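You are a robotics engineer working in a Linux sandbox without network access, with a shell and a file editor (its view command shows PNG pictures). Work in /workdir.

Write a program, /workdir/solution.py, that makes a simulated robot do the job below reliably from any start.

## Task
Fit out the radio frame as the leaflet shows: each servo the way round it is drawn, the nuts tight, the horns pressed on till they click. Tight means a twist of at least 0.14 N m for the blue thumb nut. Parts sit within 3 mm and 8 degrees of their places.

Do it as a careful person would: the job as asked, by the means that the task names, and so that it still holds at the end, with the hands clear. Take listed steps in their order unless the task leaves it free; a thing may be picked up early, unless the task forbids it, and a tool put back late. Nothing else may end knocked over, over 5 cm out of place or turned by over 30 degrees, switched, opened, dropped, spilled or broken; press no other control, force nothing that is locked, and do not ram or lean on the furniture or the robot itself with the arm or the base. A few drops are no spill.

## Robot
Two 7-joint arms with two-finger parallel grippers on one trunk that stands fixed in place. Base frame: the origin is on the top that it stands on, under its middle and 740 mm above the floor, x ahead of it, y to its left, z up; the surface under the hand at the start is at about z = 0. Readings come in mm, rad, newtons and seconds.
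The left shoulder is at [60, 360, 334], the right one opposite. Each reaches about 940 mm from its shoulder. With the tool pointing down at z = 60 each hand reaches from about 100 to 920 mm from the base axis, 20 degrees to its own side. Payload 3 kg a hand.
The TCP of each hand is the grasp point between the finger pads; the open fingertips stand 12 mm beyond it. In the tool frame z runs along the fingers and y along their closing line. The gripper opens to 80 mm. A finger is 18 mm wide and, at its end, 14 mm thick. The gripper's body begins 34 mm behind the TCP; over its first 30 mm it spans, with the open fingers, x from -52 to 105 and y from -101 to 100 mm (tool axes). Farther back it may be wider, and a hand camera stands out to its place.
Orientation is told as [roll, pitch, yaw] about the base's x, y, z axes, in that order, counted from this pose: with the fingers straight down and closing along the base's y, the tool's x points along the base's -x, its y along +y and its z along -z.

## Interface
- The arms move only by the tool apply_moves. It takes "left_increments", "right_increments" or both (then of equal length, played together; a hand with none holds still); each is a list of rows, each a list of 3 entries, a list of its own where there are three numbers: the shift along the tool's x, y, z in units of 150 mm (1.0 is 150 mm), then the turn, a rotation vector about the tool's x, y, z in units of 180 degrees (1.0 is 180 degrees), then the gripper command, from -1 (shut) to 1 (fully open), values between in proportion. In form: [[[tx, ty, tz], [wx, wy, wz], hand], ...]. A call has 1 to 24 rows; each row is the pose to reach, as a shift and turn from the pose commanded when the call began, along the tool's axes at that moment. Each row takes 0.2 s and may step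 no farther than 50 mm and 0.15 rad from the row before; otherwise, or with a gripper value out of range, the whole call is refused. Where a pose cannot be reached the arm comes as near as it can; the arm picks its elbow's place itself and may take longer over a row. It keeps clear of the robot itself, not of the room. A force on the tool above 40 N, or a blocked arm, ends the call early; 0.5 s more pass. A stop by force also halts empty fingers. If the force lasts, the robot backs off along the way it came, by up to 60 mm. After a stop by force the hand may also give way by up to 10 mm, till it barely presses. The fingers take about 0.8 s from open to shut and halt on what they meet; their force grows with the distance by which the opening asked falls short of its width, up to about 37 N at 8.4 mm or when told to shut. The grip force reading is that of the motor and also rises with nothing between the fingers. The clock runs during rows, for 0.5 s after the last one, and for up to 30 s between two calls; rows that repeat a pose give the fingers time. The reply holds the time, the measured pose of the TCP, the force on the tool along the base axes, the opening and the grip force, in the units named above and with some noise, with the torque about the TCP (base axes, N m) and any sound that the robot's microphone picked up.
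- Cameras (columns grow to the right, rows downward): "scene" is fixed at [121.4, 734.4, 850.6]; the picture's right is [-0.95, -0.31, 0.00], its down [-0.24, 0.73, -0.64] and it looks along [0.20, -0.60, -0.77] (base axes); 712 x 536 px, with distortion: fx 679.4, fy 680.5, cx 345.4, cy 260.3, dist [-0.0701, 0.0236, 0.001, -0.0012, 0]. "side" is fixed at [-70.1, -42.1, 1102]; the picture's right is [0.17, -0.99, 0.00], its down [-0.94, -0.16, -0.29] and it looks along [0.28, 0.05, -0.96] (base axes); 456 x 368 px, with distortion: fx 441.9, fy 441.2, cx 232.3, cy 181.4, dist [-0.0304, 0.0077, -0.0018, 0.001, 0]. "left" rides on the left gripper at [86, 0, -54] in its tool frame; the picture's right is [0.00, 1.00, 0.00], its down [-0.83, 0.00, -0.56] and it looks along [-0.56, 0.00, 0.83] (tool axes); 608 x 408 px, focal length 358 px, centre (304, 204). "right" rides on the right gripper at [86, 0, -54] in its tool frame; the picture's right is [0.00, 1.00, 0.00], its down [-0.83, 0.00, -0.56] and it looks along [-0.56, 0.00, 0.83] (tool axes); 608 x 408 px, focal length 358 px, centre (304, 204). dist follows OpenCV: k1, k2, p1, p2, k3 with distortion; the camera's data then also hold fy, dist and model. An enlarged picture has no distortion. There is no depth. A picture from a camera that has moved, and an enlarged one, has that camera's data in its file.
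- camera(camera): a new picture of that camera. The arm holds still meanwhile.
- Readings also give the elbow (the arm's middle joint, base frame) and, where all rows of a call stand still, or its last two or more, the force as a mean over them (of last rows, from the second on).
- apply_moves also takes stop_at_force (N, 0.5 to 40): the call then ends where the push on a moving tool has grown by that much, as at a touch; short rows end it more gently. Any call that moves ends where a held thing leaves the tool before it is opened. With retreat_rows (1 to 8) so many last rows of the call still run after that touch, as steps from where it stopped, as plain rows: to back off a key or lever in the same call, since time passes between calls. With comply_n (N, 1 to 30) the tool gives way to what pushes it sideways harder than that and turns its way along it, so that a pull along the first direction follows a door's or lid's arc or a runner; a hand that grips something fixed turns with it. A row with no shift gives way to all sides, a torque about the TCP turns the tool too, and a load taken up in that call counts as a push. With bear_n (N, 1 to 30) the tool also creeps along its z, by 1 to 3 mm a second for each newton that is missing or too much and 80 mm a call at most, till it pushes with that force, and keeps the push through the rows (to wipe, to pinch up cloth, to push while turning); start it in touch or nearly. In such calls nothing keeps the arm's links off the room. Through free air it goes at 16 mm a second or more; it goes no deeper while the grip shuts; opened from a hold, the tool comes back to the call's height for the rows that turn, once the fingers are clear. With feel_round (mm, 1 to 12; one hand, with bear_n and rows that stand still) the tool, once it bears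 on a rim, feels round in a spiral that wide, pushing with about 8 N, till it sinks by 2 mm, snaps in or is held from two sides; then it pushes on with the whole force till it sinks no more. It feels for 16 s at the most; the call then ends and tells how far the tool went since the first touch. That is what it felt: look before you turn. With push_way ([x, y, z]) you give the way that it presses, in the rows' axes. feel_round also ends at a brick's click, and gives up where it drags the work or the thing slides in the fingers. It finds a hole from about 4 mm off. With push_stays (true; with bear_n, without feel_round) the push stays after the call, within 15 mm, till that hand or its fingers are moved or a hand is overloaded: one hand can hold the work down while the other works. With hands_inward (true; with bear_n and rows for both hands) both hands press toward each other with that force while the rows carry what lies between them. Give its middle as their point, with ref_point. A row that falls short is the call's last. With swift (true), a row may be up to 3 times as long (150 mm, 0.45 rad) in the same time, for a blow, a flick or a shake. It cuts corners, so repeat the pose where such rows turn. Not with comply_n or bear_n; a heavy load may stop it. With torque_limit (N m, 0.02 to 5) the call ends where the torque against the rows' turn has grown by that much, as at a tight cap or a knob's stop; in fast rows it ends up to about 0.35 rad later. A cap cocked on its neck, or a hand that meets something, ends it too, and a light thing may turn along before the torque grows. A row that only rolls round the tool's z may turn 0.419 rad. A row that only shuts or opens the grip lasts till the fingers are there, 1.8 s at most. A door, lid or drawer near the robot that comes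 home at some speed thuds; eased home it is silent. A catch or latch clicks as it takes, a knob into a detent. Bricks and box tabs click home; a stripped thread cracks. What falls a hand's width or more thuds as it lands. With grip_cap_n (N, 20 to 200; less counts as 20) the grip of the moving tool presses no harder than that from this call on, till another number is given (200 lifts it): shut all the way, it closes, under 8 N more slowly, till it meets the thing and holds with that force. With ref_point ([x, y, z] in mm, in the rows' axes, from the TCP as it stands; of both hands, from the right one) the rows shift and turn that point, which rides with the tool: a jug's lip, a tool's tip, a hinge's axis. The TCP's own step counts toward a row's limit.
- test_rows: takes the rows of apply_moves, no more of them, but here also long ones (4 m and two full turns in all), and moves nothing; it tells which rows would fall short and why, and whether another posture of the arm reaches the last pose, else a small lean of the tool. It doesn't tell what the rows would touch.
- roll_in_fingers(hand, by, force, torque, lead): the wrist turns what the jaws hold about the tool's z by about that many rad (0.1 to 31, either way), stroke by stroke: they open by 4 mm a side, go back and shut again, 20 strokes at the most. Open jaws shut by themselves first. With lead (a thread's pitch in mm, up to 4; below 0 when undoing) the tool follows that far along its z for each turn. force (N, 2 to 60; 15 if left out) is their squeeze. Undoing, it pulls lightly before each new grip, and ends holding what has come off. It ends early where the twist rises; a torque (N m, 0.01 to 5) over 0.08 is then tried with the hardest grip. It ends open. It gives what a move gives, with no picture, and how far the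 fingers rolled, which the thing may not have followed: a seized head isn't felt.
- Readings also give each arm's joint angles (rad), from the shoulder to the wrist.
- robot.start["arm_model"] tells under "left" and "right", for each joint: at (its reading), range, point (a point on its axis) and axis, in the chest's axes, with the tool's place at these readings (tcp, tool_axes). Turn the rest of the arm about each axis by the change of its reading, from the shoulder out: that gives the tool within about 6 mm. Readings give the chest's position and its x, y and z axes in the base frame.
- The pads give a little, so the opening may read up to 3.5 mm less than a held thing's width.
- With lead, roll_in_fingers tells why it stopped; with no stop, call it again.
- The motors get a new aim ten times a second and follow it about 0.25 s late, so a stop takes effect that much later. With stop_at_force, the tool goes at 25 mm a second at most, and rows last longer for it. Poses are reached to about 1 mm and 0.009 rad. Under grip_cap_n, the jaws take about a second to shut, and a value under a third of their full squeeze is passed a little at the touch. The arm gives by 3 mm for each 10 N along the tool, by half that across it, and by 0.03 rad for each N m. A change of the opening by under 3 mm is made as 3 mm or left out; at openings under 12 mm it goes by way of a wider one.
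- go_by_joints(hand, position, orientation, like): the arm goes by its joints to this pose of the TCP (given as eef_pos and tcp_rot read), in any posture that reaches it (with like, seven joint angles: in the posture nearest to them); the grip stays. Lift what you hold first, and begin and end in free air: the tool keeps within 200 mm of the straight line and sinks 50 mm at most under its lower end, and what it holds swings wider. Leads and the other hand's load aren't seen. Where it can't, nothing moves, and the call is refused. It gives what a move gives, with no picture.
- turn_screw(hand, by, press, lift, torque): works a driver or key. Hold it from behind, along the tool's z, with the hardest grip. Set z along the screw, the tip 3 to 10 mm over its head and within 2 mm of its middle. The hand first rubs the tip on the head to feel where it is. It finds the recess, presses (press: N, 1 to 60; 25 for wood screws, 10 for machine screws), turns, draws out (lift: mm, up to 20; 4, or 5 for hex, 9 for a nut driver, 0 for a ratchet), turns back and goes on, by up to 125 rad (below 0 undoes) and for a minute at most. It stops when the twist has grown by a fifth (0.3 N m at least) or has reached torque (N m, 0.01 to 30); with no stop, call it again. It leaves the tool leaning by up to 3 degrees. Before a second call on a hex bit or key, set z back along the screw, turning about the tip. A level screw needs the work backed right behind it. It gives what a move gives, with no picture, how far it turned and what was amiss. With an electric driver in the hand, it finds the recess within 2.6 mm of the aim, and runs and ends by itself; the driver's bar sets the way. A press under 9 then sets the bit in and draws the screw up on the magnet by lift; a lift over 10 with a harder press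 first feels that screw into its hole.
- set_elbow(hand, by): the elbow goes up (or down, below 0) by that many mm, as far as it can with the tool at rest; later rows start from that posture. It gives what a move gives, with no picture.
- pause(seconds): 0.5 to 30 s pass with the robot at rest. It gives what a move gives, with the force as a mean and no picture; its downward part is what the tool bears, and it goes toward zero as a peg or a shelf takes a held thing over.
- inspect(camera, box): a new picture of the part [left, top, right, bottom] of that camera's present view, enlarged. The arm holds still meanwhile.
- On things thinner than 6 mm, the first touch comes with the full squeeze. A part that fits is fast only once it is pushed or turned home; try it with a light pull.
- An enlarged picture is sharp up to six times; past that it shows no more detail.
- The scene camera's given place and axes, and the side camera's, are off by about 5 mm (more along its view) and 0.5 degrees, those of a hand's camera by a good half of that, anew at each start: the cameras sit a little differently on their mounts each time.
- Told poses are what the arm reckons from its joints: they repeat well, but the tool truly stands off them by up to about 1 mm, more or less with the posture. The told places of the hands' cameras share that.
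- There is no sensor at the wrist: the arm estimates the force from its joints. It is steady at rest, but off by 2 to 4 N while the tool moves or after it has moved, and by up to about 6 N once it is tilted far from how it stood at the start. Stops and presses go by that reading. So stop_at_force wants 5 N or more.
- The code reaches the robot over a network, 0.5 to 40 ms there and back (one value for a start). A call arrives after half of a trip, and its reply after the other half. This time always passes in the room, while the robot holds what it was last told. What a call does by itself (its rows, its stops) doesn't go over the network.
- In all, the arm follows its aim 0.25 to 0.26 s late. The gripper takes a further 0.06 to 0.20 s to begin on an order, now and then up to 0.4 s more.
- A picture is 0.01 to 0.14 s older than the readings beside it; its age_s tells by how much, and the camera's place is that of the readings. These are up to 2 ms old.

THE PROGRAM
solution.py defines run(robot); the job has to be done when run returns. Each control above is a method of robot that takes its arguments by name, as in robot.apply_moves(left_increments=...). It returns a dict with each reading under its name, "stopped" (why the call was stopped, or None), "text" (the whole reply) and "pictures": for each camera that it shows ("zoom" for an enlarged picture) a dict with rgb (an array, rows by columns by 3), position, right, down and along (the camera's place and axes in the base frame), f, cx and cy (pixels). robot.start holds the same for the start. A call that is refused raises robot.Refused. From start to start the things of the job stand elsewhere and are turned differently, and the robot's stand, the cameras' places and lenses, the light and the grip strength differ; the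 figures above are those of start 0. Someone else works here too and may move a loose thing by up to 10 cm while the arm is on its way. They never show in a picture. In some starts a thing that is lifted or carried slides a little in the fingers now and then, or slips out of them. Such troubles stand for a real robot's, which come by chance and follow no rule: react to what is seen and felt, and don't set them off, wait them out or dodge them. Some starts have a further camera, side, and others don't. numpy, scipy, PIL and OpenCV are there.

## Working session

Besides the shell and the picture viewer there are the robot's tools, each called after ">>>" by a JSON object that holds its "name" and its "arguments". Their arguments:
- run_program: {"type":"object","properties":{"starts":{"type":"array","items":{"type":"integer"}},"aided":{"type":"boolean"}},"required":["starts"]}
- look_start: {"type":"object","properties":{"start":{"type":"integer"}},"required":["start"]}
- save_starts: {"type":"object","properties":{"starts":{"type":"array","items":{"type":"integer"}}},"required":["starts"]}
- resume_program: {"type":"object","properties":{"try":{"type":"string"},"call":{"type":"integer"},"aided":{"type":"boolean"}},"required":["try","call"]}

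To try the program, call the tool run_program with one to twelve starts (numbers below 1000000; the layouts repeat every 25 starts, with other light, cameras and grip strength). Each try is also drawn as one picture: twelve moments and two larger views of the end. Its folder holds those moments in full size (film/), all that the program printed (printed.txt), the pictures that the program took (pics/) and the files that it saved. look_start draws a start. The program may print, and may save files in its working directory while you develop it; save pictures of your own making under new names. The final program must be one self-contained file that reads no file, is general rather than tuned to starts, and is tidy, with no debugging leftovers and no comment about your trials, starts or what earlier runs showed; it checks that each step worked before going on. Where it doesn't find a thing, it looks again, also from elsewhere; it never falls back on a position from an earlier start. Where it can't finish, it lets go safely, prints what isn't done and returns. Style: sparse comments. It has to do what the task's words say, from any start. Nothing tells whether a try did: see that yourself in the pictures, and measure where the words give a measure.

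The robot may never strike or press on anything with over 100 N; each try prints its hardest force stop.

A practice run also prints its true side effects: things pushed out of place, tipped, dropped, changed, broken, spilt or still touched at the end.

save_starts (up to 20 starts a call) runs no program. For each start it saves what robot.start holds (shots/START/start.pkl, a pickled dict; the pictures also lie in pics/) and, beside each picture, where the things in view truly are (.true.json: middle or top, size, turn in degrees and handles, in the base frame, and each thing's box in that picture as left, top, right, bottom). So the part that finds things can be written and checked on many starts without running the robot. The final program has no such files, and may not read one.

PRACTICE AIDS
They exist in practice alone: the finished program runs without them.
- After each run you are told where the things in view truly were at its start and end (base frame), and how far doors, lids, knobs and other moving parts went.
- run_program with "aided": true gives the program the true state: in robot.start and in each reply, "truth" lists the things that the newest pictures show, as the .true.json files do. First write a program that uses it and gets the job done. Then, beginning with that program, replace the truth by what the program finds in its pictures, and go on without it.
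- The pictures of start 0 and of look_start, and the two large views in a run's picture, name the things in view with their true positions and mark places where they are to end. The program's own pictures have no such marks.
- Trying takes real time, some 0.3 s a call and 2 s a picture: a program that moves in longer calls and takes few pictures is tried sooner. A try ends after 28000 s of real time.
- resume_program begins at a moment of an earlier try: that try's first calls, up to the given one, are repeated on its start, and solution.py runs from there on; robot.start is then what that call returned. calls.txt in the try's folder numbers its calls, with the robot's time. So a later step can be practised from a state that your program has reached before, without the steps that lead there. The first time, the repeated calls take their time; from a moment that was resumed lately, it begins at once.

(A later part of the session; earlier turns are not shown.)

View /workdir/v/a.png

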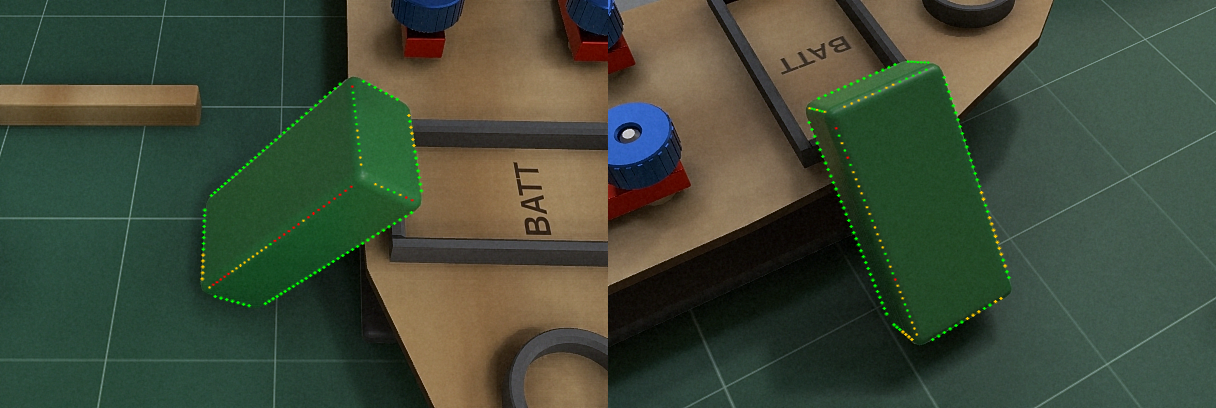

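```bash
cd /workdir; ls; ls src dev; wc -l src/*; cat dev/build.sh; cat dev/q6.py
```

```text
dev
pics
runs
shots
solution.py
src
start0
v
dev:
armov.py
b1.py
b2.py
b3.py
b4.py
build.sh
c1.py
c2.py
cal_told.pkl
cal_tool.pkl
calls.py
col.pkl
col2.pkl
dbg.py
dragtest.py
drop.py
dv.py
e1.py
e10.py
e11.py
e12.py
e13.py
e2.py
e3.py
e4.py
e5.py
e6.py
e6_full.py
e7.py
e8.py
e9.py
ed.py
g1.py
g2.py
g3.py
g4.py
g5.py
g6.py
g7.py
g8.py
h1.py
h2.py
k1.py
k2.py
lean.py
lib0.py
lifttest.py
log.sh
m1.py
m2.py
m3.py
m4.py
mkres.py
mont.py
mv.py
mv2.py
o
p1.py
p10.py
p11.py
p12.py
p2.py
p3.py
p4.py
p5.py
p6.py
p7.py
p8.py
p9.py
probe_col.py
q1.py
q2.py
q3.py
q4.py
q5.py
q6.py
quick.py
r1.py
rp.py
s1.py
s2.py
s3.py
s4.py
s5.py
seg.sh
self.pkl
sol.py
st1.py
st2.py
t1.py
t10.py
t11.py
t12.py
t13.py
t2.py
t3.py
t4.py
t5.py
t6.py
t7.py
t8.py
t9.py
th.py
tmpshapes.py
tr.sh
x1.py
x2.py

src:
a_geom.py
b_arm.py
c_vision.py
d_parts.py
e_rig.py
f_bench.py
g_plan.py
h_job.py
   169 src/a_geom.py
   114 src/b_arm.py
   414 src/c_vision.py
   257 src/d_parts.py
   254 src/e_rig.py
   365 src/f_bench.py
   266 src/g_plan.py
   400 src/h_job.py
  2239 total
#!/bin/bash
cd /workdir; cat src/[a-z]_*.py > dev/sol.py; cat dev/sol.py "$@" > solution.py
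from rp import *
D.log=open('/dev/null','w')
C=[('125',289,SERVO,(123,254,19)),('127',337,BAR,(334,150,13)),('130',315,SERVO,(67,-47,25)),('131',584,NUT,(272,-321,16)),('132',1075,WEIGHT,(304,34,21)),('136',962,HORN,(278,-8,52)),('144',368,BAR,None),('147',505,BAR,(353,-154,15))]
ims=[]; out={}
import re
for r,n,K,c in C:
    R=Run('044_start'+r); j=R.job(n); b=j.bench
    l=[l for l in open(f'/workdir/runs/044_start{r}/log.txt') if l.startswith(f'[{n} ') and ' rec ' in l][-1]
    c=np.array(re.findall(r'\[([^]]*)\]',l)[1].split(),float)
    ps=[p for p in b.parts if p.kind is K and p.seat is None]
    if not ps: ps=[Part(K,shift(*c),1)]; b.parts+=ps
    p=min(ps,key=lambda p:norm(p.centre-c))
    vs=[R.view(k,j) for k in R.shots(n-8,n)[-2:]]
    p.T,s=max((K.recognise(vs,c,20,b.levels(c,p),b.screens(c,p),t) for t in (0,1)),key=lambda e:e[1])
    print(r,K.name,s,p.centre,carry(inv(b.frame),p.centre),lean(p.T)/DEG,[q.centre for q in ps])
    D.job=j; j.part=p; f=io.BytesIO(); Pk(f).dump(j); out[r]=f.getvalue()
    ims+=[overlay(vs[0],[(K.shape,p.T)])]
pickle.dump(out,open('/tmp/hard.pkl','wb')); show(ims,3)
```

```bash
cd /workdir; cat src/g_plan.py
```

```text
# ---------------------------------------------------------------- planning how to move a part

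SPARE = 9.
CRUISE = 90.
MOVE_COST = 3.


def upright(tool):
    """Axes with y along the tool's closing line and z as nearly upward as can be."""
    z = unit(UP - tool[2, 1] * tool[:3, 1])
    return np.column_stack([np.cross(tool[:3, 1], z), tool[:3, 1], z])


def headroom(tool, low):
    """The shift that lifts a tool, square to its closing line, from a low point to above the clutter."""
    way = upright(tool)[:, 2]
    return shift(*way * max(32., CRUISE - low) / way[2])


def crowding(tools, width, fixed, loose, stroke=SPARE, berth=3.):
    """The cost of coming down to each tool pose past the solids; infinite where the hand would touch."""
    spheres = np.vstack([PALM + (0, 0, 0, berth), finger_spheres(width, stroke)])
    centres, cost = spread(tools, spheres), np.zeros(len(tools))
    for rise in (0, 14, 32, 55):
        alive = np.flatnonzero(np.isfinite(cost))
        if len(alive):
            lifted = centres[alive] + rise * UP
            tight, wide = clearance(lifted, spheres[:, 3], fixed, 4.), clearance(lifted, spheres[:, 3], loose, 14.)
            cost[alive] = np.maximum(cost[alive], np.where(
                (tight > .6) & (wide > 2.5), .4 * ramp(tight, 4, 0) + ramp(wide, 14, 2), np.inf))
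    return cost


def brushing(tools, width, own):
    """The cost of passing a part's own solids with the open fingers, on the way to or from each tool pose."""
    fingers = finger_spheres(min(width + SPARE - 1, 80))
    ways = unit(UP - tools[:, 2, 1:2] * tools[:, :3, 1])[:, None]
    centres = spread(tools, fingers)
    gap = np.min([clearance(centres + rise * ways, fingers[:, 3], own, 4.) for rise in range(0, 30, 4)], 0)
    return np.where(gap > .7, 2 * ramp(gap, 2.6, .7), np.inf)


def grasp_costs(kind, T, fixed, loose, fine=False, among=True):
    """What each grasp of a part costs in a pose, by the hand's tilt and the room that it has."""
    nod, roll, plumb = np.moveaxis(T[2, :3] @ kind.grasps[..., :3, :3], -1, 0)
    tilt = np.arccos(np.clip(-plumb, -1, 1))
    usable = among & (tilt < 77 * DEG) & (nod > (-.3 if fine else -.72)) & (np.abs(roll) < (.1 if fine else .52))
    costs = np.where(usable, kind.costs / 2 + (tilt / (45 * DEG)) ** 2 * (3 if fine else .8) + fine * tilt, np.inf)
    for width in np.unique(kind.widths):
        chosen = usable & (kind.widths == width)
        costs[chosen] += crowding(T @ kind.grasps[chosen], width, fixed, loose)
        chosen &= np.isfinite(costs)
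        if kind is SERVO and chosen.any():
            costs[chosen] += brushing(T @ kind.grasps[chosen], width, kind.shape.placed(T))
    return costs


class Stop:
    """A pose at which a part may be taken or left; until it is screened, its costs leave out what stands round it."""

    def __init__(self, bench, part, T, costs=0., extra=0., fine=False):
        self.bench, self.part, self.kind, self.T, self.fine = bench, part, part.kind, T, fine
        self.costs, self.extra, self.screened = costs + extra, extra, False

    def screen(self):
        fixed, loose = self.bench.fixed(self.part), self.bench.loose(self.part)
        self.costs = self.extra + grasp_costs(self.kind, self.T, fixed, loose, self.fine, np.isfinite(self.costs))
        self.screened = True
        return self

    def reach(self, hand, grasp):
        """The easiest way for a hand to make this grasp here, as (cost, tool pose, posture above it)."""
        rig, best = self.bench.rig, (np.inf, None, None)
        for turn in np.argsort(self.costs[:, grasp]):
            if self.costs[turn, grasp] >= best[0]:
                break
            tool = self.T @ self.kind.grasps[turn, grasp]
            down = rig.posture(hand, tool, self.bench.bounds(stooping=True), READY, .05)
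            low = min(self.kind.bottom(self.T), tool[2, 3] - 20)
            lifted = headroom(tool, low) @ tool
            above = down and rig.posture(hand, lifted, self.bench.bounds(), down[1], 1.5)
            if above and np.abs(above[1] - down[1]).max() < .55:
                cost = self.costs[turn, grasp] + max(down[0], above[0] - 1) + self.bench.misgivings(hand, lifted)
                best = min(best, (cost, tool, above[1]), key=lambda entry: entry[0])
        return best


def staging_stops(bench, part):
    """Poses on free ground in which a part may be put down to be taken anew."""
    kind, solids = part.kind, bench.fixed(part)[1:] + bench.loose(part)
    solids = [solid for solid in solids if solid.T[2, 3] + solid.half[2] > MAT_TOP + 1]
    a, b = MAT.half[:2] - kind.radius - 8
    grid = np.array([(x, y, 0) for x in (-a, -a / 3, a / 3, a) for y in (-b, -250, -140, 0, 140, 250, b)])
    spots, steps = carry(bench.mat, grid), np.zeros(len(grid))
    room = clearance(spots[:, None] + 12 * UP, np.array([kind.radius]), solids)
    reach = np.array([norm((spots - arm.shoulder)[:, :2]) for arm in bench.rig.arms.values()])
    extras = .3 * ramp(room, 60, 10) + np.abs(reach - 520).min(0) / 1000
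    ups = [(up, .4 * (up[2] < 1)) for up in kind.distinct(kind.ups)]
    sides, uprightness = [up for up, _ in ups if up[2] == 0], kind.uprightness(part.T)
    # Let go at a slight lean, a part sinks onto its foot or its side by itself.
    if uprightness < .7:
        ups += [(unit(Z + (.27 if kind is SERVO else .57) * side), 1.5) for side in sides]
    # Past the mat's edge, the hand has the room to lean as far as turning a part over takes.
    if uprightness < -.1:
        steps[np.any(np.abs(grid[:, :2]) == (a, b), 1)] = MAT_TOP
        leans = {.087: 1., .17: 3.} if kind is HORN else {.26: 1.5}
        ups += [(unit(side - short * Z), cost) for side in sides for short, cost in leans.items()]
    stops = []
    for up, cost in ups:
        poses = [kind.tidy(shift(z=-kind.bottom(T)) @ T) for T in kind.attitudes(np.zeros(3), [up], 8)]
        for step in np.unique(steps):
            costs, chosen = grasp_costs(kind, shift(z=step) @ poses[0], [TABLE], []), (room > 12) & (steps == step)
            stops += [Stop(bench, part, shift(*spot) @ T, np.float32(costs), extra + cost)
                      for spot, extra in zip(spots[chosen], extras[chosen]) for T in poses]
    return stops


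def cheapest_chain(costs, most):
    """The cheapest moves (from, to, column) that lead from row 0 of the costs to row 1."""
    arrival, trail, best = np.r_[0, np.full(len(costs) - 1, np.inf)].astype(np.float32), [], (np.inf, 0)
    while len(trail) < most and arrival.min() + MOVE_COST + costs[1].min() < best[0]:
        taken = arrival[:, None] + costs
        left = taken.min(0) + costs
        trail.append((taken, left))
        arrival = left.min(1) + MOVE_COST
        best = min(best, (arrival[1], len(trail)))
        arrival[:2] = np.inf
    chain, end = [], 1
    for taken, left in trail[:best[1]][::-1]:
        column = left[end].argmin()
        chain.insert(0, (taken[:, column].argmin(), end, column))
        end = chain[0][0]
    return best[0], chain


class Move:
    """One pick and place: the hand, its grasp, and tool pose and posture at both ends."""

    def __init__(self, cost, hand, grasp, take, leave, stop):
        self.cost, self.hand, self.grasp, self.target, self.final = cost, hand, grasp, stop.T, stop.fine
        self.width = stop.kind.widths[grasp]
        (self.take_cost, self.take_tool, self.take_posture), (_, self.leave_tool, self.leave_posture) = take, leave


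def plan(bench, part, seat, most=5):
    """The first move of the cheapest way from a part's pose to its seat, or None.

    Costs start as guesses; only those on the chain that is cheapest so far are worked out.
    """
    def guess(stop):
        return np.tile(stop.costs.min(0), 2) + .5 + bench.whim / 2

    stops = [Stop(bench, part, part.T).screen(), Stop(bench, part, bench.frame @ seat, fine=True).screen()]
    stops += staging_stops(bench, part) if most > 1 else []
    count, known = len(part.kind.widths), {}
    costs = np.float32([guess(stop) for stop in stops])
    guessed, ceiling = np.ones(costs.shape, bool), costs + 3.5
    turned = part.kind.grasps[0, :, :3, :3].reshape(count, 9)
    for _ in range(3000):
        total, chain = cheapest_chain(costs, most)
        if not chain:
            return None
        doubtful = [(row, column) for *rows, column in chain for row in rows if guessed[row, column]]
        if not doubtful:
            start, end, column = chain[0]
            side, grasp = divmod(column, count)
            return Move(total, HANDS[side], grasp, known[start, column], known[end, column], stops[end])
        unscreened = {row for row, _ in doubtful if not stops[row].screened}
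        for row in unscreened:
            costs[row] = guess(stops[row].screen())
            ceiling[row] = costs[row] + 3.5
        for row, column in [] if unscreened else doubtful:
            side, grasp = divmod(column, count)
            known[row, column] = stops[row].reach(HANDS[side], grasp)
            cost = known[row, column][0]
            alike = np.flatnonzero(turned @ turned[grasp] > 2.9) + side * count
            alike = alike[guessed[row, alike]]
            surprise = np.clip(cost - costs[row, column], 0, 2)
            costs[row, alike] = np.minimum(costs[row, alike] + surprise, ceiling[row, alike])
            costs[row, column], guessed[row, column] = cost, False
        costs[[not stop.screened for stop in stops]] += .01
    return None


def way_out(bench, part, move):
    """A move that puts a held part down on free ground nearby instead."""
    def way(stop):
        return apart(stop.T, bench.rig.tool(move.hand))[0] / 70

    def guess(stop):
        return stop.costs[:, move.grasp].min() + way(stop) + .4

    best = (np.inf, None)
    for stop in sorted(staging_stops(bench, part), key=guess):
        if guess(stop) < best[0]:
            leave = stop.screen().reach(move.hand, move.grasp)
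            if leave[0] + way(stop) < best[0]:
                best = (leave[0] + way(stop), Move(0, move.hand, move.grasp, leave, leave, stop))
    take = (0, move.take_tool, move.take_posture)
    return best[1] or Move(0, move.hand, move.grasp, take, take, Stop(bench, part, part.T))


def way_from_under(bench, part, tool, width):
    """The shortest level shift that gets a gripped part out from under the frame's plate, if it is there."""
    skin, radii = carry(part.T, part.kind.skin[:, :3]) + 4 * UP, part.kind.skin[:, 3]
    frame = bench.frame_solids()
    if part.kind.bottom(part.T) > MAT_TOP + 4 or clearance(skin, radii, frame) > 1:
        return None
    ways = np.vstack([length * rot(2, np.arange(0, 360, 15) * DEG)[:, 0] for length in range(5, 80, 5)])
    tools = np.array([shift(*way + 4 * UP) @ tool for way in ways])
    fixed, loose, moved = bench.fixed(part), bench.loose(part), skin + ways[:, None]
    roomy = (clearance(moved, radii, fixed + loose) > 1) & np.isfinite(crowding(tools, width, fixed, loose, 0.))
    return ways[np.argmax((clearance(moved, radii, frame) > 4) * (1 + roomy))]


def touch_spots(part, ahead, aside):
    """Where a fingertip can move a part from, with a cost: behind it or, on the smooth table, on top of it."""
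    skin, radii = carry(part.T, part.kind.skin[:, :3]) - part.centre, part.kind.skin[:, 3]
    bottom, top = (skin[:, 2] - radii).min(), (skin[:, 2] + radii).max()
    for off in (0, -7, 7):
        rear = (skin @ ahead - radii)[np.abs(skin @ aside - off) < 16].min()
        yield part.centre + off * aside + (rear - 20) * ahead + (bottom + 3) * UP, 1 + abs(off) / 10
    if part.centre[2] < 12 and not part.kind.round:
        for way in rot(2, np.arange(8) * np.pi / 4)[:, 0]:
            yield part.centre + skin[np.argmax(skin @ way)] * (.55, .55, 0) + top * UP, 0.


def plan_nudge(bench, part):
    """How shut fingertips can slide a hemmed-in part to more room: (hand, posture above, tool pose, way) or None."""
    kind, rig, fixed, loose = part.kind, bench.rig, bench.fixed(part), bench.loose(part)
    tips = np.array([turn_z(yaw * DEG) @ turn_y(tilt * DEG) @ DOWN @ shift(9 * np.sign(tilt), 0, -FINGERTIP)
                     for yaw in range(0, 360, 15) for tilt in (10, -35, 35, 50, 57)])

    def room(way):
        swept = carry(part.T, kind.skin[:, :3]) + np.linspace(0, way, 12)[:, None] + 3 * UP
        if clearance(swept, kind.skin[:, 3], fixed + loose).min() < -1.5:
            return -np.inf
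        grasps = np.isfinite(grasp_costs(kind, shift(*way) @ part.T, fixed, loose)).sum()
        from_arms = [norm((part.centre + way - arm.shoulder)[:2]) for arm in rig.arms.values()]
        return np.log1p(grasps) / 2 + min(*from_arms, 200) / 15 - norm(way) / 300

    def reach(hand, tool):
        return rig.posture(hand, tool, bench.bounds(stooping=True), READY, .05) or (np.inf, None)

    best, now = (np.inf, None), max(room(np.zeros(3)), 0)
    for ahead, aside, _ in rot(2, np.arange(0, 360, 15) * DEG):
        spots, costs = zip(*touch_spots(part, ahead, aside))
        tools = np.vstack([shift(*spot) @ tips for spot in spots])
        costs = (np.repeat(costs, len(tips)) + 2 * (1 + tools[:, 2, 2])
                 + crowding(tools, 0, fixed + kind.shape.placed(shift(z=-4) @ part.T), loose, 0.))
        gain, length = max((room(length * ahead) - now, length) for length in (20, 45, 90, 150))
        way = (length + 5) * ahead
        for k, hand in itertools.product(np.argsort(costs), HANDS):
            if gain < .3 or costs[k] - gain >= best[0] - .6:
                break
            strain, q = reach(hand, tools[k])
            lifted = headroom(tools[k], kind.bottom(part.T)) @ tools[k]
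            cost = costs[k] - gain + strain + bench.misgivings(hand, lifted)
            above = cost < best[0] and rig.posture(hand, lifted, bench.bounds(), q, 1.5)
            along = np.array([shift(*step) @ tools[k] for step in np.linspace(0, way, 10)])
            if (above and np.isfinite(crowding(along, 0, fixed, loose, 0.)).all()
                    and all(reach(hand, T)[0] < strain + 2 for T in along[3::3])):
                best = (cost, (hand, above[1], tools[k], way))
    return best[1]
```

```bash
cd /workdir; sed -n 1,420p src/h_job.py
```

```text
# ---------------------------------------------------------------- the job

STROKE, FREE_TURN = 4.6, 33.
TIGHT_TORQUE = .17


class Job:
    def __init__(self, robot):
        self.rig = Rig(robot)
        self.bench = Bench(self.rig)
        self.carried = self.held = None

    def steps(self):
        """The leaflet's steps in order, as a kind of part and its seat on the frame."""
        sides = self.bench.shaft_sides
        return ([(SERVO, shift(0, y, -SERVO.entry) @ turn_z(np.pi * (sides[y] < 0))) for y in SLOTS]
                + [(BAR, shift(x, 0, 2.4) @ turn_z(np.pi / 2)) for x in (-27, 27)]
                + [(NUT, shift(x, y, NUT_LOOSE)) for x, y in STUDS]
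                + [(HORN, shift(SHAFT_AT * sides[y], y, HORN_LOOSE)) for y in SLOTS]
                + [(RECEIVER, shift(y=RECEIVER_AT)), (BATTERY, shift(y=BATTERY_AT)), (WEIGHT, shift(y=WEIGHT_AT))])

    def run(self):
        try:
            self.draw_back()
            self.bench.take_stock()
            for kind, seat in self.steps():
                self.install(kind, seat)
            for part in [part for kind in (RECEIVER, BATTERY) for part in self.bench.fitted(kind)]:
                self.recheck(part)
            print('The radio frame is fitted out.')
        except Trouble as trouble:
            left = [kind.name for kind, count in KIT.items() for _ in range(count - len(self.bench.fitted(kind)))]
            print(f'Not done: {", ".join(left)} ({trouble}).')
        try:
            self.free_hand()
            for hand in HANDS:
                self.rig.park(hand, self.bench.bounds())
        except Trouble as trouble:
            print(f'The arms are not parked ({trouble}).')

    def draw_back(self):
        for hand in HANDS:
            x, _, z = self.rig.tool(hand)[:3, 3]
            self.rig.line(hand, shift(z=max(320 - z, 0)) @ self.rig.aim[hand], 40)
            self.rig.line(hand, shift(x=min(430 - x, 0)) @ self.rig.aim[hand], 40)

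    def install(self, kind, seat):
        bench, part, failures = self.bench, None, []
        self.rig.sounds, bench.unlucky = '', []
        for _ in range(24):
            bench.whim = min(.4 * len(failures), 1.5)
            try:
                self.recover()
                if part not in bench.parts:
                    part = self.choose(kind, seat)
                bench.measure(part)
                if bench.on_frame(part.centre):
                    bench.track_frame([self.rig.look(self.rig.active)], part.solids())
                if not self.sits(part, seat):
                    move = plan(bench, part, seat, 1)
                    move = move if move and move.cost < 8 else plan(bench, part, seat)
                    nudge = (move is None or move.take_cost > 8) and plan_nudge(bench, part)
                    if nudge:
                        self.nudge(part, *nudge)
                        continue
                    if move is None:
                        raise Trouble(f'no hand can bring the {kind.name} to its place')
                    self.pick(part, move)
                    self.put(part, move, seat)
                    if not move.final:
                        continue
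                if kind is NUT:
                    self.tighten(part, seat)
                elif kind is HORN and not self.clicked():
                    self.press(part)
                part.seat = seat
                return
            except Trouble as trouble:
                failures.append(trouble)
                bench.unlucky += bench.visited
                if len(failures) == 12:
                    raise
        raise Trouble(f'the {kind.name} does not get to its place')

    def recheck(self, part):
        """Looks once more at a part that only lies in its seat, and fits it anew if it has left it."""
        bench, seat = self.bench, part.seat
        with suppress(Trouble):
            hand = bench.vantage(part.centre, 200, (34, 24, 44), without=part)
            bench.track_frame([self.rig.look(hand)])
            part.T = self.sight(hand, part)
            if self.sits(part, seat):
                return
        part.seat = None
        self.install(part.kind, seat)

    def choose(self, kind, seat):
        """The part that is easiest to fit, unless one has fallen on the frame and is in the way there."""
        bench = self.bench
        bench.search([kind])
        parts = [part for part in bench.parts if part.kind is kind and part.seat is None]
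        if not parts:
            raise Trouble(f'no {kind.name} is to be found')
        fallen = [part for part in parts if bench.on_frame(part.centre)]
        return min(fallen or parts, key=lambda part: getattr(plan(bench, part, seat, 1), 'cost', 99))

    def clicked(self):
        return 'snap' in self.rig.sounds

    def sits(self, part, seat):
        off = part.kind.offsets(part.T, self.bench.frame @ seat)
        return (part.kind is HORN and self.clicked()) or (norm(off[:, :2]).max() < 3.5 and -7 < off[:, 2].max() < 2.2)

    # -- picking and placing

    def close_look(self, hand, kind, T):
        return self.rig.look(hand, kind.centre(T), min(2 * kind.radius + 24, 999 if kind is BAR else 100))

    def sight(self, hand, part, play=LEVEL):
        """The part's pose as it shows from where the hand is; it has to be about where it is thought to be."""
        kind, view = part.kind, self.close_look(hand, part.kind, part.T)
        screens = self.bench.screens(part.centre, part)
        if view.sees(carry(part.T, kind.skin[:, :3]), screens).mean() < .12:
            return part.T
        T = fit(kind.shape, part.T, [view], (3, 2, 1.2, .8, .5), play, screens=screens)
        if likeness(kind.shape, T, [view], screens) < .35 or kind.mismatch(T, part.T) > 3.5:
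            raise Trouble(f'the {kind.name} has moved')
        return T

    def lower(self, hand, goal, stride=5., force=7):
        """Moves gently to a pose; returns by how much a touch made it stop short."""
        self.rig.line(hand, goal, stride, stop_at_force=force)
        return self.rig.tool(hand)[2, 3] - goal[2, 3]

    def check_grip(self, move, kind):
        if not -4 < self.rig.gap(move.hand) - move.width < 2:
            raise Trouble(f'the {kind.name} is not in the fingers')

    def pick(self, part, move):
        rig, hand, kind = self.rig, move.hand, part.kind
        self.bench.go(hand, move.take_posture)
        T = self.sight(hand, part)
        tool, part.T = T @ inv(part.T) @ move.take_tool, T
        above = headroom(tool, min(kind.bottom(T), tool[2, 3] - 20)) @ tool
        rig.opening[hand] = min(move.width + SPARE, 80)
        rig.line(hand, above)
        rig.check_reach(hand, tool)
        if self.lower(hand, tool) > 2.5:
            raise Trouble(f'the fingers met something beside the {kind.name}')
        rig.grip(hand, 0)
        self.check_grip(move, kind)
        try:
            part.T = kind.twin(self.sight(hand, part, STILL), T)
        except Trouble:
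            if len(self.bench.unlucky) < 3:
                raise
        self.carried, self.held = (part, move), inv(rig.tool(hand)) @ part.T
        skin = kind.skin[::len(kind.skin) // 40]
        rig.load[hand] = np.c_[carry(self.held, skin[:, :3]), skin[:, 3] + 2]
        free = self.lift(part, move, above)
        self.check_grip(move, kind)
        if not free:
            self.lower(hand, tool)
            self.let_go(part, move)
            raise Trouble(f'the {kind.name} does not come free')

    def lift(self, part, move, above):
        """Lifts a gripped part, unless it sticks or the frame comes along; tells whether it did."""
        rig, bench, hand, frame = self.rig, self.bench, move.hand, self.bench.frame
        way = way_from_under(bench, part, rig.aim[hand], move.width)
        if way is not None:
            above = shift(*way) @ above
            rig.line(hand, shift(z=2) @ rig.aim[hand])
            self.lower(hand, shift(*way) @ rig.aim[hand], 5, 12)
        elif bench.on_frame(part.centre):
            stopped = rig.line(hand, shift(z=8) @ rig.aim[hand], 2, stop_at_force=14)['stopped']
            with suppress(Trouble):
                bench.track_frame([rig.look(hand)], part.kind.shape.placed(rig.tool(hand) @ self.held))
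            if stopped or bench.frame_lost or apart(frame, bench.frame)[0] > 3:
                return False
        return not rig.line(hand, above, 5, stop_at_force=14)['stopped']

    def nudge(self, part, hand, posture, tool, way):
        """Slides a part along the ground with the shut fingertips."""
        rig, on_top = self.rig, carry(tool, [(x, 0, FINGERTIP) for x in (-9, 9)])[:, 2].min() > part.centre[2]
        self.bench.go(hand, posture)
        self.sight(hand, part)
        rig.grip(hand, 0)
        rig.check_reach(hand, tool)
        if self.lower(hand, shift(z=4 * on_top) @ tool) > 2.5:
            raise Trouble(f'the fingers met something beside the {part.kind.name}')
        if on_top:
            self.lower(hand, shift(z=-6) @ tool, 1.2, 6)
            rig.line(hand, shift(z=-1.5) @ rig.aim[hand])
        self.lower(hand, shift(*way) @ rig.aim[hand], 4, 16 if on_top else 7)
        part.T = shift(*(rig.tool(hand) - tool)[:2, 3]) @ part.T
        rig.line(hand, shift(*-2 * unit(way)) @ rig.aim[hand])
        self.rise(hand)

    def sight_load(self, part, hand):
        """Finds how the part sits in the fingers now; it may have slid down or turned between them."""
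        kind, tool = part.kind, self.rig.tool(hand)
        before, pads = tool @ self.held, pose(upright(tool), carry(tool, 7 * Z))
        view = self.close_look(hand, kind, before)

        def from_start(slide, play, odds):
            T = fit(kind.shape, pads @ slide @ inv(pads) @ before, [view], (2.5, 1.5, 1, .7, .5), play, pads)
            return (odds - .15 * apart(T, before)[1]) * edge_share(kind.shape, T, view, doubt=40), T

        sliding, turning = (.3, 1, 3, .002, 2e-4, .01), (.3, 1, 3, .005, .1, .01)
        found = [from_start(shift(), play, odds) for play, odds in ((sliding, 1), (turning, .94), (STILL, 1.13))]
        if kind.mismatch(found[-1][1], before) > .8:
            found.pop()
        if max(edge_share(kind.shape, T, view) for _, T in found) < .7:
            found += [from_start(shift(x, 0, z) @ turn_y(angle), turning, .94 - .02 * abs(x))
                      for x in (0, -4, 4) for z in (0, -4, -8) for angle in np.linspace(-.72, .72, 9)]
        T = max(found, key=lambda entry: entry[0])[1]
        if edge_share(kind.shape, T, view) < .38 or paint_share(kind.shape, T, view) < .2:
            raise Trouble(f'the {kind.name} sits awry in the fingers')
        self.held = kind.twin(inv(tool) @ T, self.held)
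        return view

    def sight_seat(self, part, hand, seat):
        """Looks at the held part and at the frame; returns the pose in which the part will sit."""
        bench, close = self.bench, self.sight_load(part, hand)
        load = part.kind.shape.placed(self.rig.tool(hand) @ self.held)
        seen = bench.track_frame([self.rig.look(hand), close], load)
        mouths = carry(seat, [(x, 0, part.kind.entry) for x in (BAR_HOLES if part.kind is BAR else [0])])
        nearest = min(mouths, key=lambda point: norm(carry(bench.frame, point) - close.tool[:3, 3]))
        expected, mouth = carry(bench.frame, nearest), carry(seen, nearest)
        if part.kind is HORN:
            servo = min((p for p in bench.parts if p.kind is SERVO), key=lambda p: norm(p.centre - mouth))
            T = fit(SERVO.shape, seen @ servo.seat, [close], (1.2, .8, .5), STILL,
                    screens=load + bench.screens(servo.centre, servo))
            mouth = carry(T, SHAFT_AT * X + 43 * Z)
        return shift(*close.on_level(close.project(mouth), expected[2]) - expected) @ bench.frame @ seat

    def put(self, part, move, seat):
        self.bench.go(move.hand, move.leave_posture)
        self.check_grip(move, part.kind)
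        if move.final:
            home = self.insert(part, move, seat)
            self.let_go(part, move)
            part.T = part.kind.twin(home, part.T)
            part.T = self.sight(move.hand, part, (1, 1, .1, .02, .02, .02))
            if not self.sits(part, seat):
                raise Trouble(f'the {part.kind.name} does not sit in its place')
        else:
            self.set_down(part, move)

    def set_down(self, part, move):
        hand, goal = move.hand, move.leave_tool
        try:
            self.sight_load(part, hand)
            upright = part.kind.twin(move.target, goal @ self.held) @ inv(self.held)
            self.approach(part, move, upright, 12)
            goal = upright
        except Trouble:
            self.check_grip(move, part.kind)
        self.lower(hand, shift(z=-3) @ goal, 2, 6)
        self.let_go(part, move)

    def approach(self, part, move, goal, height):
        rig, hand, fixed = self.rig, move.hand, self.bench.fixed(part)
        if not np.isfinite(crowding(shift(z=1.5)[None] @ goal, move.width, fixed, [], SPARE - 3, 0.)[0]):
            raise Trouble(f'the {part.kind.name} has slid too far in the fingers')
        rig.line(hand, shift(z=max(rig.aim[hand][2, 3] - goal[2, 3], height)) @ goal)
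        rig.check_reach(hand, goal)
        if self.lower(hand, shift(z=height) @ goal) > 2.5:
            raise Trouble(f'something is in the way of the {part.kind.name}')

    def insert(self, part, move, seat):
        rig, hand, kind = self.rig, move.hand, part.kind
        like, enough, force = move.leave_tool @ self.held, min(kind.entry / 2, 2.2), 9 if kind is HORN else 6
        home = self.sight_seat(part, hand, seat)
        for spiral in (2.5, 3.5, 4.5):
            self.approach(part, move, kind.twin(home, like) @ inv(self.held), kind.entry + 9)
            home = self.sight_seat(part, hand, seat)
            goal = kind.twin(home, like) @ inv(self.held)
            self.lower(hand, shift(z=kind.entry + 2) @ goal, 1)
            if self.lower(hand, shift(z=-2) @ goal, 1.2, force) - 2 > enough:
                rig.rows(hand, [np.eye(4)] * 2, bear_n=8, feel_round=spiral, push_way=(-goal[2, :3]).tolist())
                self.lower(hand, shift(z=goal[2, 3] - 2 - rig.aim[hand][2, 3]) @ rig.aim[hand], 1.2, 6)
            self.check_grip(move, kind)
            if rig.tool(hand)[2, 3] - goal[2, 3] < enough:
                return home
        raise Trouble(f'the {kind.name} does not go in')

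    def let_go(self, part, move):
        part.T = self.rig.tool(move.hand) @ self.held
        self.rig.grip(move.hand, min(move.width + SPARE - 1, 80))
        self.carried, self.rig.load[move.hand] = None, NO_LOAD
        self.rise(move.hand)

    def rise(self, hand):
        """Lifts an empty hand clear of everything and opens it."""
        rig = self.rig
        if rig.gap(hand) > rig.opening[hand] + 3:
            rig.grip(hand, min(rig.gap(hand) + SPARE, 80))
        if rig.aim[hand][2, 3] < CRUISE + 15:
            rig.line(hand, headroom(rig.aim[hand], rig.aim[hand][2, 3] - 35) @ rig.aim[hand], 12)
        if rig.opening[hand] < 80:
            rig.grip(hand, 80)

    def free_hand(self):
        """Gets the hand empty and clear after a failed step."""
        rig, hand = self.rig, self.rig.active
        if self.carried:
            part, move = self.carried
            if rig.grip(hand, 0) < 2:
                self.let_go(part, move)
                self.bench.forget(part)
            else:
                rig.line(hand, headroom(rig.aim[hand], part.kind.bottom(rig.aim[hand] @ self.held)) @ rig.aim[hand], 8)
                self.put(part, way_out(self.bench, part, move), None)
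        else:
            self.rise(hand)

    def recover(self):
        self.free_hand()
        if self.bench.frame_lost:
            self.bench.find_frame()

    # -- fastening

    def stand_over(self, part, height, opening, stroke=0.):
        """Brings a plumb hand above a round part, wound back for a stroke; returns hand, pose and the stroke it has."""
        bench = self.bench
        tools = np.array([shift(*part.T[:3, 3] + height * UP) @ turn_z(yaw * DEG) @ DOWN for yaw in range(0, 360, 30)])
        costs = crowding(tools, opening, bench.fixed(part), bench.loose(part), 0.)
        cramped = {hand: 3 * ramp(norm((part.centre - arm.shoulder)[:2]), 370, 320)
                   for hand, arm in self.rig.arms.items()}
        hand, q = bench.best_posture([(cost + cramped[hand], hand, shift(z=40) @ tool)
                                      for cost, tool in zip(costs, tools) for hand in HANDS if cost < np.inf])
        if stroke:
            q, stroke = self.rig.wound_back(hand, q, stroke)
        bench.go(hand, q)
        bench.visited = [(hand, shift(z=40) @ tool) for tool in tools]
        return hand, self.rig.aim[hand], stroke

    def sight_nut(self, hand, part, seat):
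        """Finds how far down its stud a nut is."""
        self.bench.track_frame([self.rig.look(hand)], part.solids())
        part.T = shift(*(self.bench.frame @ seat)[:2, 3], part.T[2, 3])
        part.T = self.sight(hand, part, (.1, .1, 2, 2e-4, 2e-4, 2e-4))

    def tighten(self, part, seat):
        """Spins a nut down with long strokes of the wrist, then pulls it up to its torque."""
        rig, grip_at, wide = self.rig, 16., 30.
        for _ in range(6):
            hand, above, stroke = self.stand_over(part, grip_at, wide, STROKE)
            self.sight_nut(hand, part, seat)
            tool = pose(above[:3, :3], part.T[:3, 3] + grip_at * UP)
            rig.opening[hand] = wide
            rig.check_reach(hand, tool)
            if self.lower(hand, tool, 3) > 2:
                raise Trouble('the fingers met something beside the thumb nut')
            if part.T[2, 3] < FRAME_TOP + NUT_LOOSE - 1.5:
                part.turned = FREE_TURN
            while part.turned + stroke < FREE_TURN:
                if not 16 < rig.grip(hand, 0) < 23:
                    raise Trouble('the thumb nut is not in the fingers')
                part.turned += stroke
                self.roll(hand, stroke, PITCH * stroke / (2 * np.pi))
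                rig.grip(hand, wide)
                self.roll(hand, -stroke)
            reply = rig.call('roll_in_fingers', hand=hand, by=14, lead=PITCH, torque=TIGHT_TORQUE)
            rig.aim[hand] = rig.tool(hand)
            tight = 'torque' in (reply['stopped'] or '')
            part.T = shift(*rig.tool(hand)[:3, 3] - grip_at * UP)
            self.rise(hand)
            self.sight_nut(hand, part, seat)
            if tight and self.sits(part, seat) and part.T[2, 3] < FRAME_TOP + NUT_TIGHT + 2.2:
                return
        raise Trouble('the thumb nut does not get tight')

    def roll(self, hand, angle, feed=0.):
        shares = np.linspace(0, 1, int(abs(angle) / .4) + 2)[1:]
        reply = self.rig.rows(hand, [shift(z=feed * share) @ turn_z(angle * share) for share in shares])
        if reply['stopped']:
            self.rig.grip(hand, self.rig.gap(hand) + SPARE)
            raise Trouble(reply['stopped'])

    def press(self, part):
        """Presses a horn home with the shut fingertips."""
        rig = self.rig
        hand, above, _ = self.stand_over(part, HORN_HEIGHT + FINGERTIP, 0)
        tool = pose(above[:3, :3], part.T[:3, 3] + (HORN_HEIGHT + FINGERTIP) * UP)
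        rig.grip(hand, 0)
        self.lower(hand, shift(z=4) @ tool)
        for force in (20, 23, 27):
            rig.line(hand, shift(z=3) @ tool)
            self.lower(hand, shift(z=-3 - force / 2) @ tool, .9, force)
            if self.clicked():
                return self.rise(hand)
        raise Trouble('the servo horn did not click')


def run(robot):
    Job(robot).run()
```

```bash
cd /workdir; cat src/f_bench.py | sed -n 1,130p; cat dev/rp.py
```

```text
# ---------------------------------------------------------------- finding things on the bench

FAR = 3000
SURE = .62
TABLE = block((-FAR, FAR), (-FAR, FAR), (-100, 0))
CLUTTER = block((-FAR, FAR), (-FAR, FAR), (-100, 70))
MAT = block((-140, 140), (-370, 370), (-30, 0))
BENCH_TOP = block((-340, 330), (-640, 660), (-30, 100))
PEG = [post(0, 0, 6, (-12, -.5))]
RACKS = [block((x - 5, x + 5), (-23, 23), (-12, -.5)) for x in (-55, 55)]
FITTED_FRAME = block((-30, 30), (-150, 205), (-40, 10))
FRAME_SOLIDS = ([block((-x, x), y, (-40, 0)) for x, y in ((50, (-135, 180)), (41, (-172, 205)), (30, (205, 226)))]
                + [block((-27, 27), (RECEIVER_AT - 17, RECEIVER_AT + 17), (0, 6)),
                   block((-40, 40), (BATTERY_AT - 21, BATTERY_AT + 21), (0, 8)), post(0, WEIGHT_AT, 16, (0, 8))]
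                + [post(x, y, 3, (0, 24)) for x, y in STUDS])


def surroundings(x, right, left):
    """The walls on the right and behind, the next table on the left and the shelf above, as room to keep out of."""
    return [block((-FAR, FAR), (-FAR, right), (0, FAR)), block((x + 380, FAR), (-FAR, FAR), (0, FAR)),
            block((-FAR, FAR), (left, FAR), (0, 120)), block((x, FAR), (-FAR, FAR), (720, FAR))]


class Part:
    def __init__(self, kind, T, score):
        self.kind, self.T, self.score = kind, T, score
        self.seat, self.turned = None, 0.

    @property
    def centre(self):
        return self.kind.centre(self.T)

    def solids(self):
        return self.kind.shape.placed(self.T)


class Bench:
    """What is known of the things in front of the robot, and the looks that find it out."""

    def __init__(self, rig):
        self.rig = rig
        self.parts, self.stands, self.last_seen = [], [], []
        self.frame = self.mat = self.shaft_sides = None
        self.room = surroundings(305, -517, 520)
        self.leaflet = [block((450, FAR), (-FAR, FAR), (0, 130)), block((520, FAR), (-FAR, FAR), (0, 268))]
        self.whim, self.visited, self.unlucky, self.frame_lost = 0., [], [], False

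    def fitted(self, kind=None):
        return [part for part in self.parts if part.seat is not None and kind in (None, part.kind)]

    def frame_solids(self):
        return [solid.moved(self.frame) for solid in FRAME_SOLIDS]

    def fixed(self, without=None):
        solids = [TABLE] + self.stands
        if self.frame is not None:
            solids += [MAT.moved(self.mat)] + self.frame_solids()
        return solids + [s for p in self.fitted() if p is not without for s in p.solids()]

    def loose(self, without=None):
        solids = self.room + self.leaflet + self.rig.body
        return solids + [s for p in self.parts if p.seat is None and p is not without for s in p.solids()]

    def bounds(self, stooping=False):
        """What the arms keep clear of on their way from place to place, or where they reach down."""
        ground = [CLUTTER.moved(shift(z=-32)), FITTED_FRAME.moved(self.frame)] if stooping else [CLUTTER]
        return ground + self.room + self.leaflet

    def screens(self, point, without=None, radius=90):
        return [s for s in self.fixed(without)[1:] + self.loose(without) if s.distance(point) < radius]

    def on_frame(self, point):
        return any(solid.distance(carry(inv(self.frame), point) * (1, 1, 0)) < 5 for solid in FRAME_SOLIDS)

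    def levels(self, point, without=None):
        """The heights at which something may rest near a point, lowest first."""
        inset = -MAT.moved(self.mat @ shift(z=15)).distance(np.r_[point[:2], MAT_TOP])
        solids = self.frame_solids() + [s for p in self.parts if p is not without for s in p.solids()]
        tops = [s.T[2, 3] + np.abs(s.T[2, :3]) @ s.half for s in solids if s.distance(np.r_[point[:2], s.T[2, 3]]) < 10]
        tops += [FRAME_TOP + NUT_LOOSE for stud in STUDS if norm(carry(inv(self.frame), point)[:2] - stud) < 10]
        return [0.] * int(inset < 14) + [MAT_TOP, STAND_TOP] * int(inset > -5) + sorted(tops)

    def go(self, hand, q):
        self.visited = [(hand, self.rig.arms[hand].tool_poses(q)[0])]
        self.rig.travel(hand, q, self.bounds())

    def misgivings(self, hand, T):
        """An extra cost that makes a new attempt differ from those that failed."""
        return self.whim * self.rig.chance.random() + sum(
            3 * ramp(np.dot(apart(T, failed), (1 / 40, 3)), 1, 0) for by, failed in self.unlucky if by == hand)

    def best_posture(self, choices):
        """Of (cost, hand, tool pose) choices the easiest one, as (hand, joints)."""
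        rig, best = self.rig, (np.inf,)
        choices = [(cost + .6 * (hand != rig.active) + self.misgivings(hand, T), hand, T) for cost, hand, T in choices]
        for cost, hand, T in sorted(choices, key=lambda choice: choice[0]):
            spheres = rig.hand_spheres(hand)
            if cost < best[0] and clearance(carry(T, spheres[:, :3]), spheres[:, 3], self.bounds() + rig.body) > 16:
                found = rig.posture(hand, T, self.bounds())
                if found and cost + found[0] < best[0]:
                    best = (cost + found[0], hand, found[1])
        if len(best) == 1:
            raise Trouble('no arm gets there')
        return best[1:]

    def vantage(self, point, distance, slants, hands=HANDS, yaws=range(0, 360, 30), unlike=(), without=None):
        """Brings a camera to look at a point, at one of the slants from the vertical; returns its hand."""
        choices, screens = [], [s for s in self.screens(point, without, 300) if s.distance(point) > 12]
        for hand, yaw, slant, farther in itertools.product(hands, yaws, slants, (0, 60, 130)):
            T = turn_z(yaw * DEG) @ turn_y((CAMERA_SLANT - slant) * DEG) @ DOWN
            camera = T @ self.rig.camera[hand]
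            eye = point - (distance + farther) * camera[:3, 2]
            apart_by = min([np.arccos(camera[:3, 2] @ view.T[:3, 2] - 1e-9) for view in unlike] + [np.pi]) / DEG
            if apart_by > 22:
                hidden = any(solid.hides(point[None], eye, 6)[0] for solid in screens)
                cost = .15 * slants.index(slant) + farther / 100 + 3 * hidden + 1.5 * ramp(apart_by, 45, 22)
                choices.append((cost, hand, shift(*eye - camera[:3, 3]) @ T))
        hand, q = self.best_posture(choices)
        self.go(hand, q)
        return hand

    # -- the mat, the frame and the leaflet

    def take_stock(self):
        views = self.persist(self.overview)
        for hand in HANDS:
            self.persist(self.calibrate, hand)
            for view in views[hand]:
                view.T = view.tool @ self.rig.camera[hand]
        self.spot_mat(views['left'] + views['right'], self.frame)
# offline replay of a recorded run: from rp import *; replay('022_start0', from_call, to_call)
import sys,glob,pickle,cv2,types
from dv import *
import sol as S
exec(open('/workdir/dev/dbg.py').read(),S.__dict__)
from sol import *
class End(BaseException): pass
class Replay:
    class Refused(Exception): pass
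    def __init__(s,folder,upto): s.folder=folder; s.data=pickle.load(open(folder+'/rec.pkl','rb')); s.start=s.data['start']; s.upto=upto; s.index()
    def index(s):
        fs=sorted([f for f in glob.glob(s.folder+'/pics/*.png') if '/000_' not in f],key=lambda f:int(f.split('/')[-1].split('_')[0]))
        ii=[i for i,(n,a,r) in enumerate(s.data['rec']) if n in('camera','inspect') and not isinstance(r,str)]
        if len(fs)!=len(ii): print('pics',len(fs),len(ii))
        s.files=dict(zip(ii[::-1],fs[::-1]))
    def __getattr__(s,name):
        def f(**k):
            i=D.n-1-s.data['first']
            if D.n>s.upto or i>=len(s.data['rec']): raise End()
            n,a,r=s.data['rec'][i]
            if n!=name: print('DIVERGED',D.n,n,name); raise End()
            if isinstance(r,str): raise s.Refused(r)
            r={'text':'',**r}
            if i in s.files:
                r=dict(r,pictures={c:dict(p,rgb=cv2.imread(s.files[i])[:,:,::-1].copy()) for c,p in r['pictures'].items()})
            return r
        return f
VIEWS={}
trace(Rig,'look',lambda r,*a,**k:VIEWS.__setitem__(D.n,r))
def replay(run,first=0,upto=10**9):
    R=Replay(glob.glob(f'/workdir/runs/{run}')[0],upto); D.live=False; D.n=0
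    try:
        ns=[n for n in R.data['states'] if n<=first]
        if ns: D.n=max(ns); D.job=unpickle(R.data['states'][D.n],Recorder(R)); o=Job.steps,Job.draw_back,Bench.take_stock
        else: D.job=Job(Recorder(R))
        try: resume(D.job) if ns else D.job.run()
        finally:
            if ns: Job.steps,Job.draw_back,Bench.take_stock=o
    except End: pass
    return D.job
def show(ims,cols=3,name='a'): cv2.imwrite(f'/workdir/v/{name}.png',mont(ims,cols))
class Run:
    """views straight from a recorded run"""
    def __init__(s,run):
        s.R=Replay(glob.glob(f'/workdir/runs/{run}')[0],0); s.rec=s.R.data['rec']; s.first=s.R.data['first']; s.states=s.R.data['states']; s.no=int(run.split('start')[1])
    def job(s,n): 
        ns=[k for k in s.states if k<=n]; return unpickle(s.states[max(ns) if ns else min(s.states)],None)
    def view(s,n,job=None):
        rig=(job or s.job(n)).rig; i=n-1-s.first; name,a,r=s.rec[i]; h=a['camera']
        rig.now=next(x[2] for x in s.rec[i::-1] if not isinstance(x[2],str) and 'left_eef_pos' in x[2])
        p=dict(list(r['pictures'].values())[0],rgb=cv2.imread(s.R.files[i])[:,:,::-1].copy()); tool=rig.tool(h)
        v=View(p,tool,rig.camera[h],[x.moved(tool) for x in finger_solids(rig.gap(h))],rig.white[h]); v.hand=h; v.n=n; v.zoom=name=='inspect'; return v
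    def shots(s,a=0,b=10**9): return [i+1+s.first for i in sorted(s.R.files) if a<=i+1+s.first<=b]
KINDS={v:k for k,v in KEYS.items()}
```

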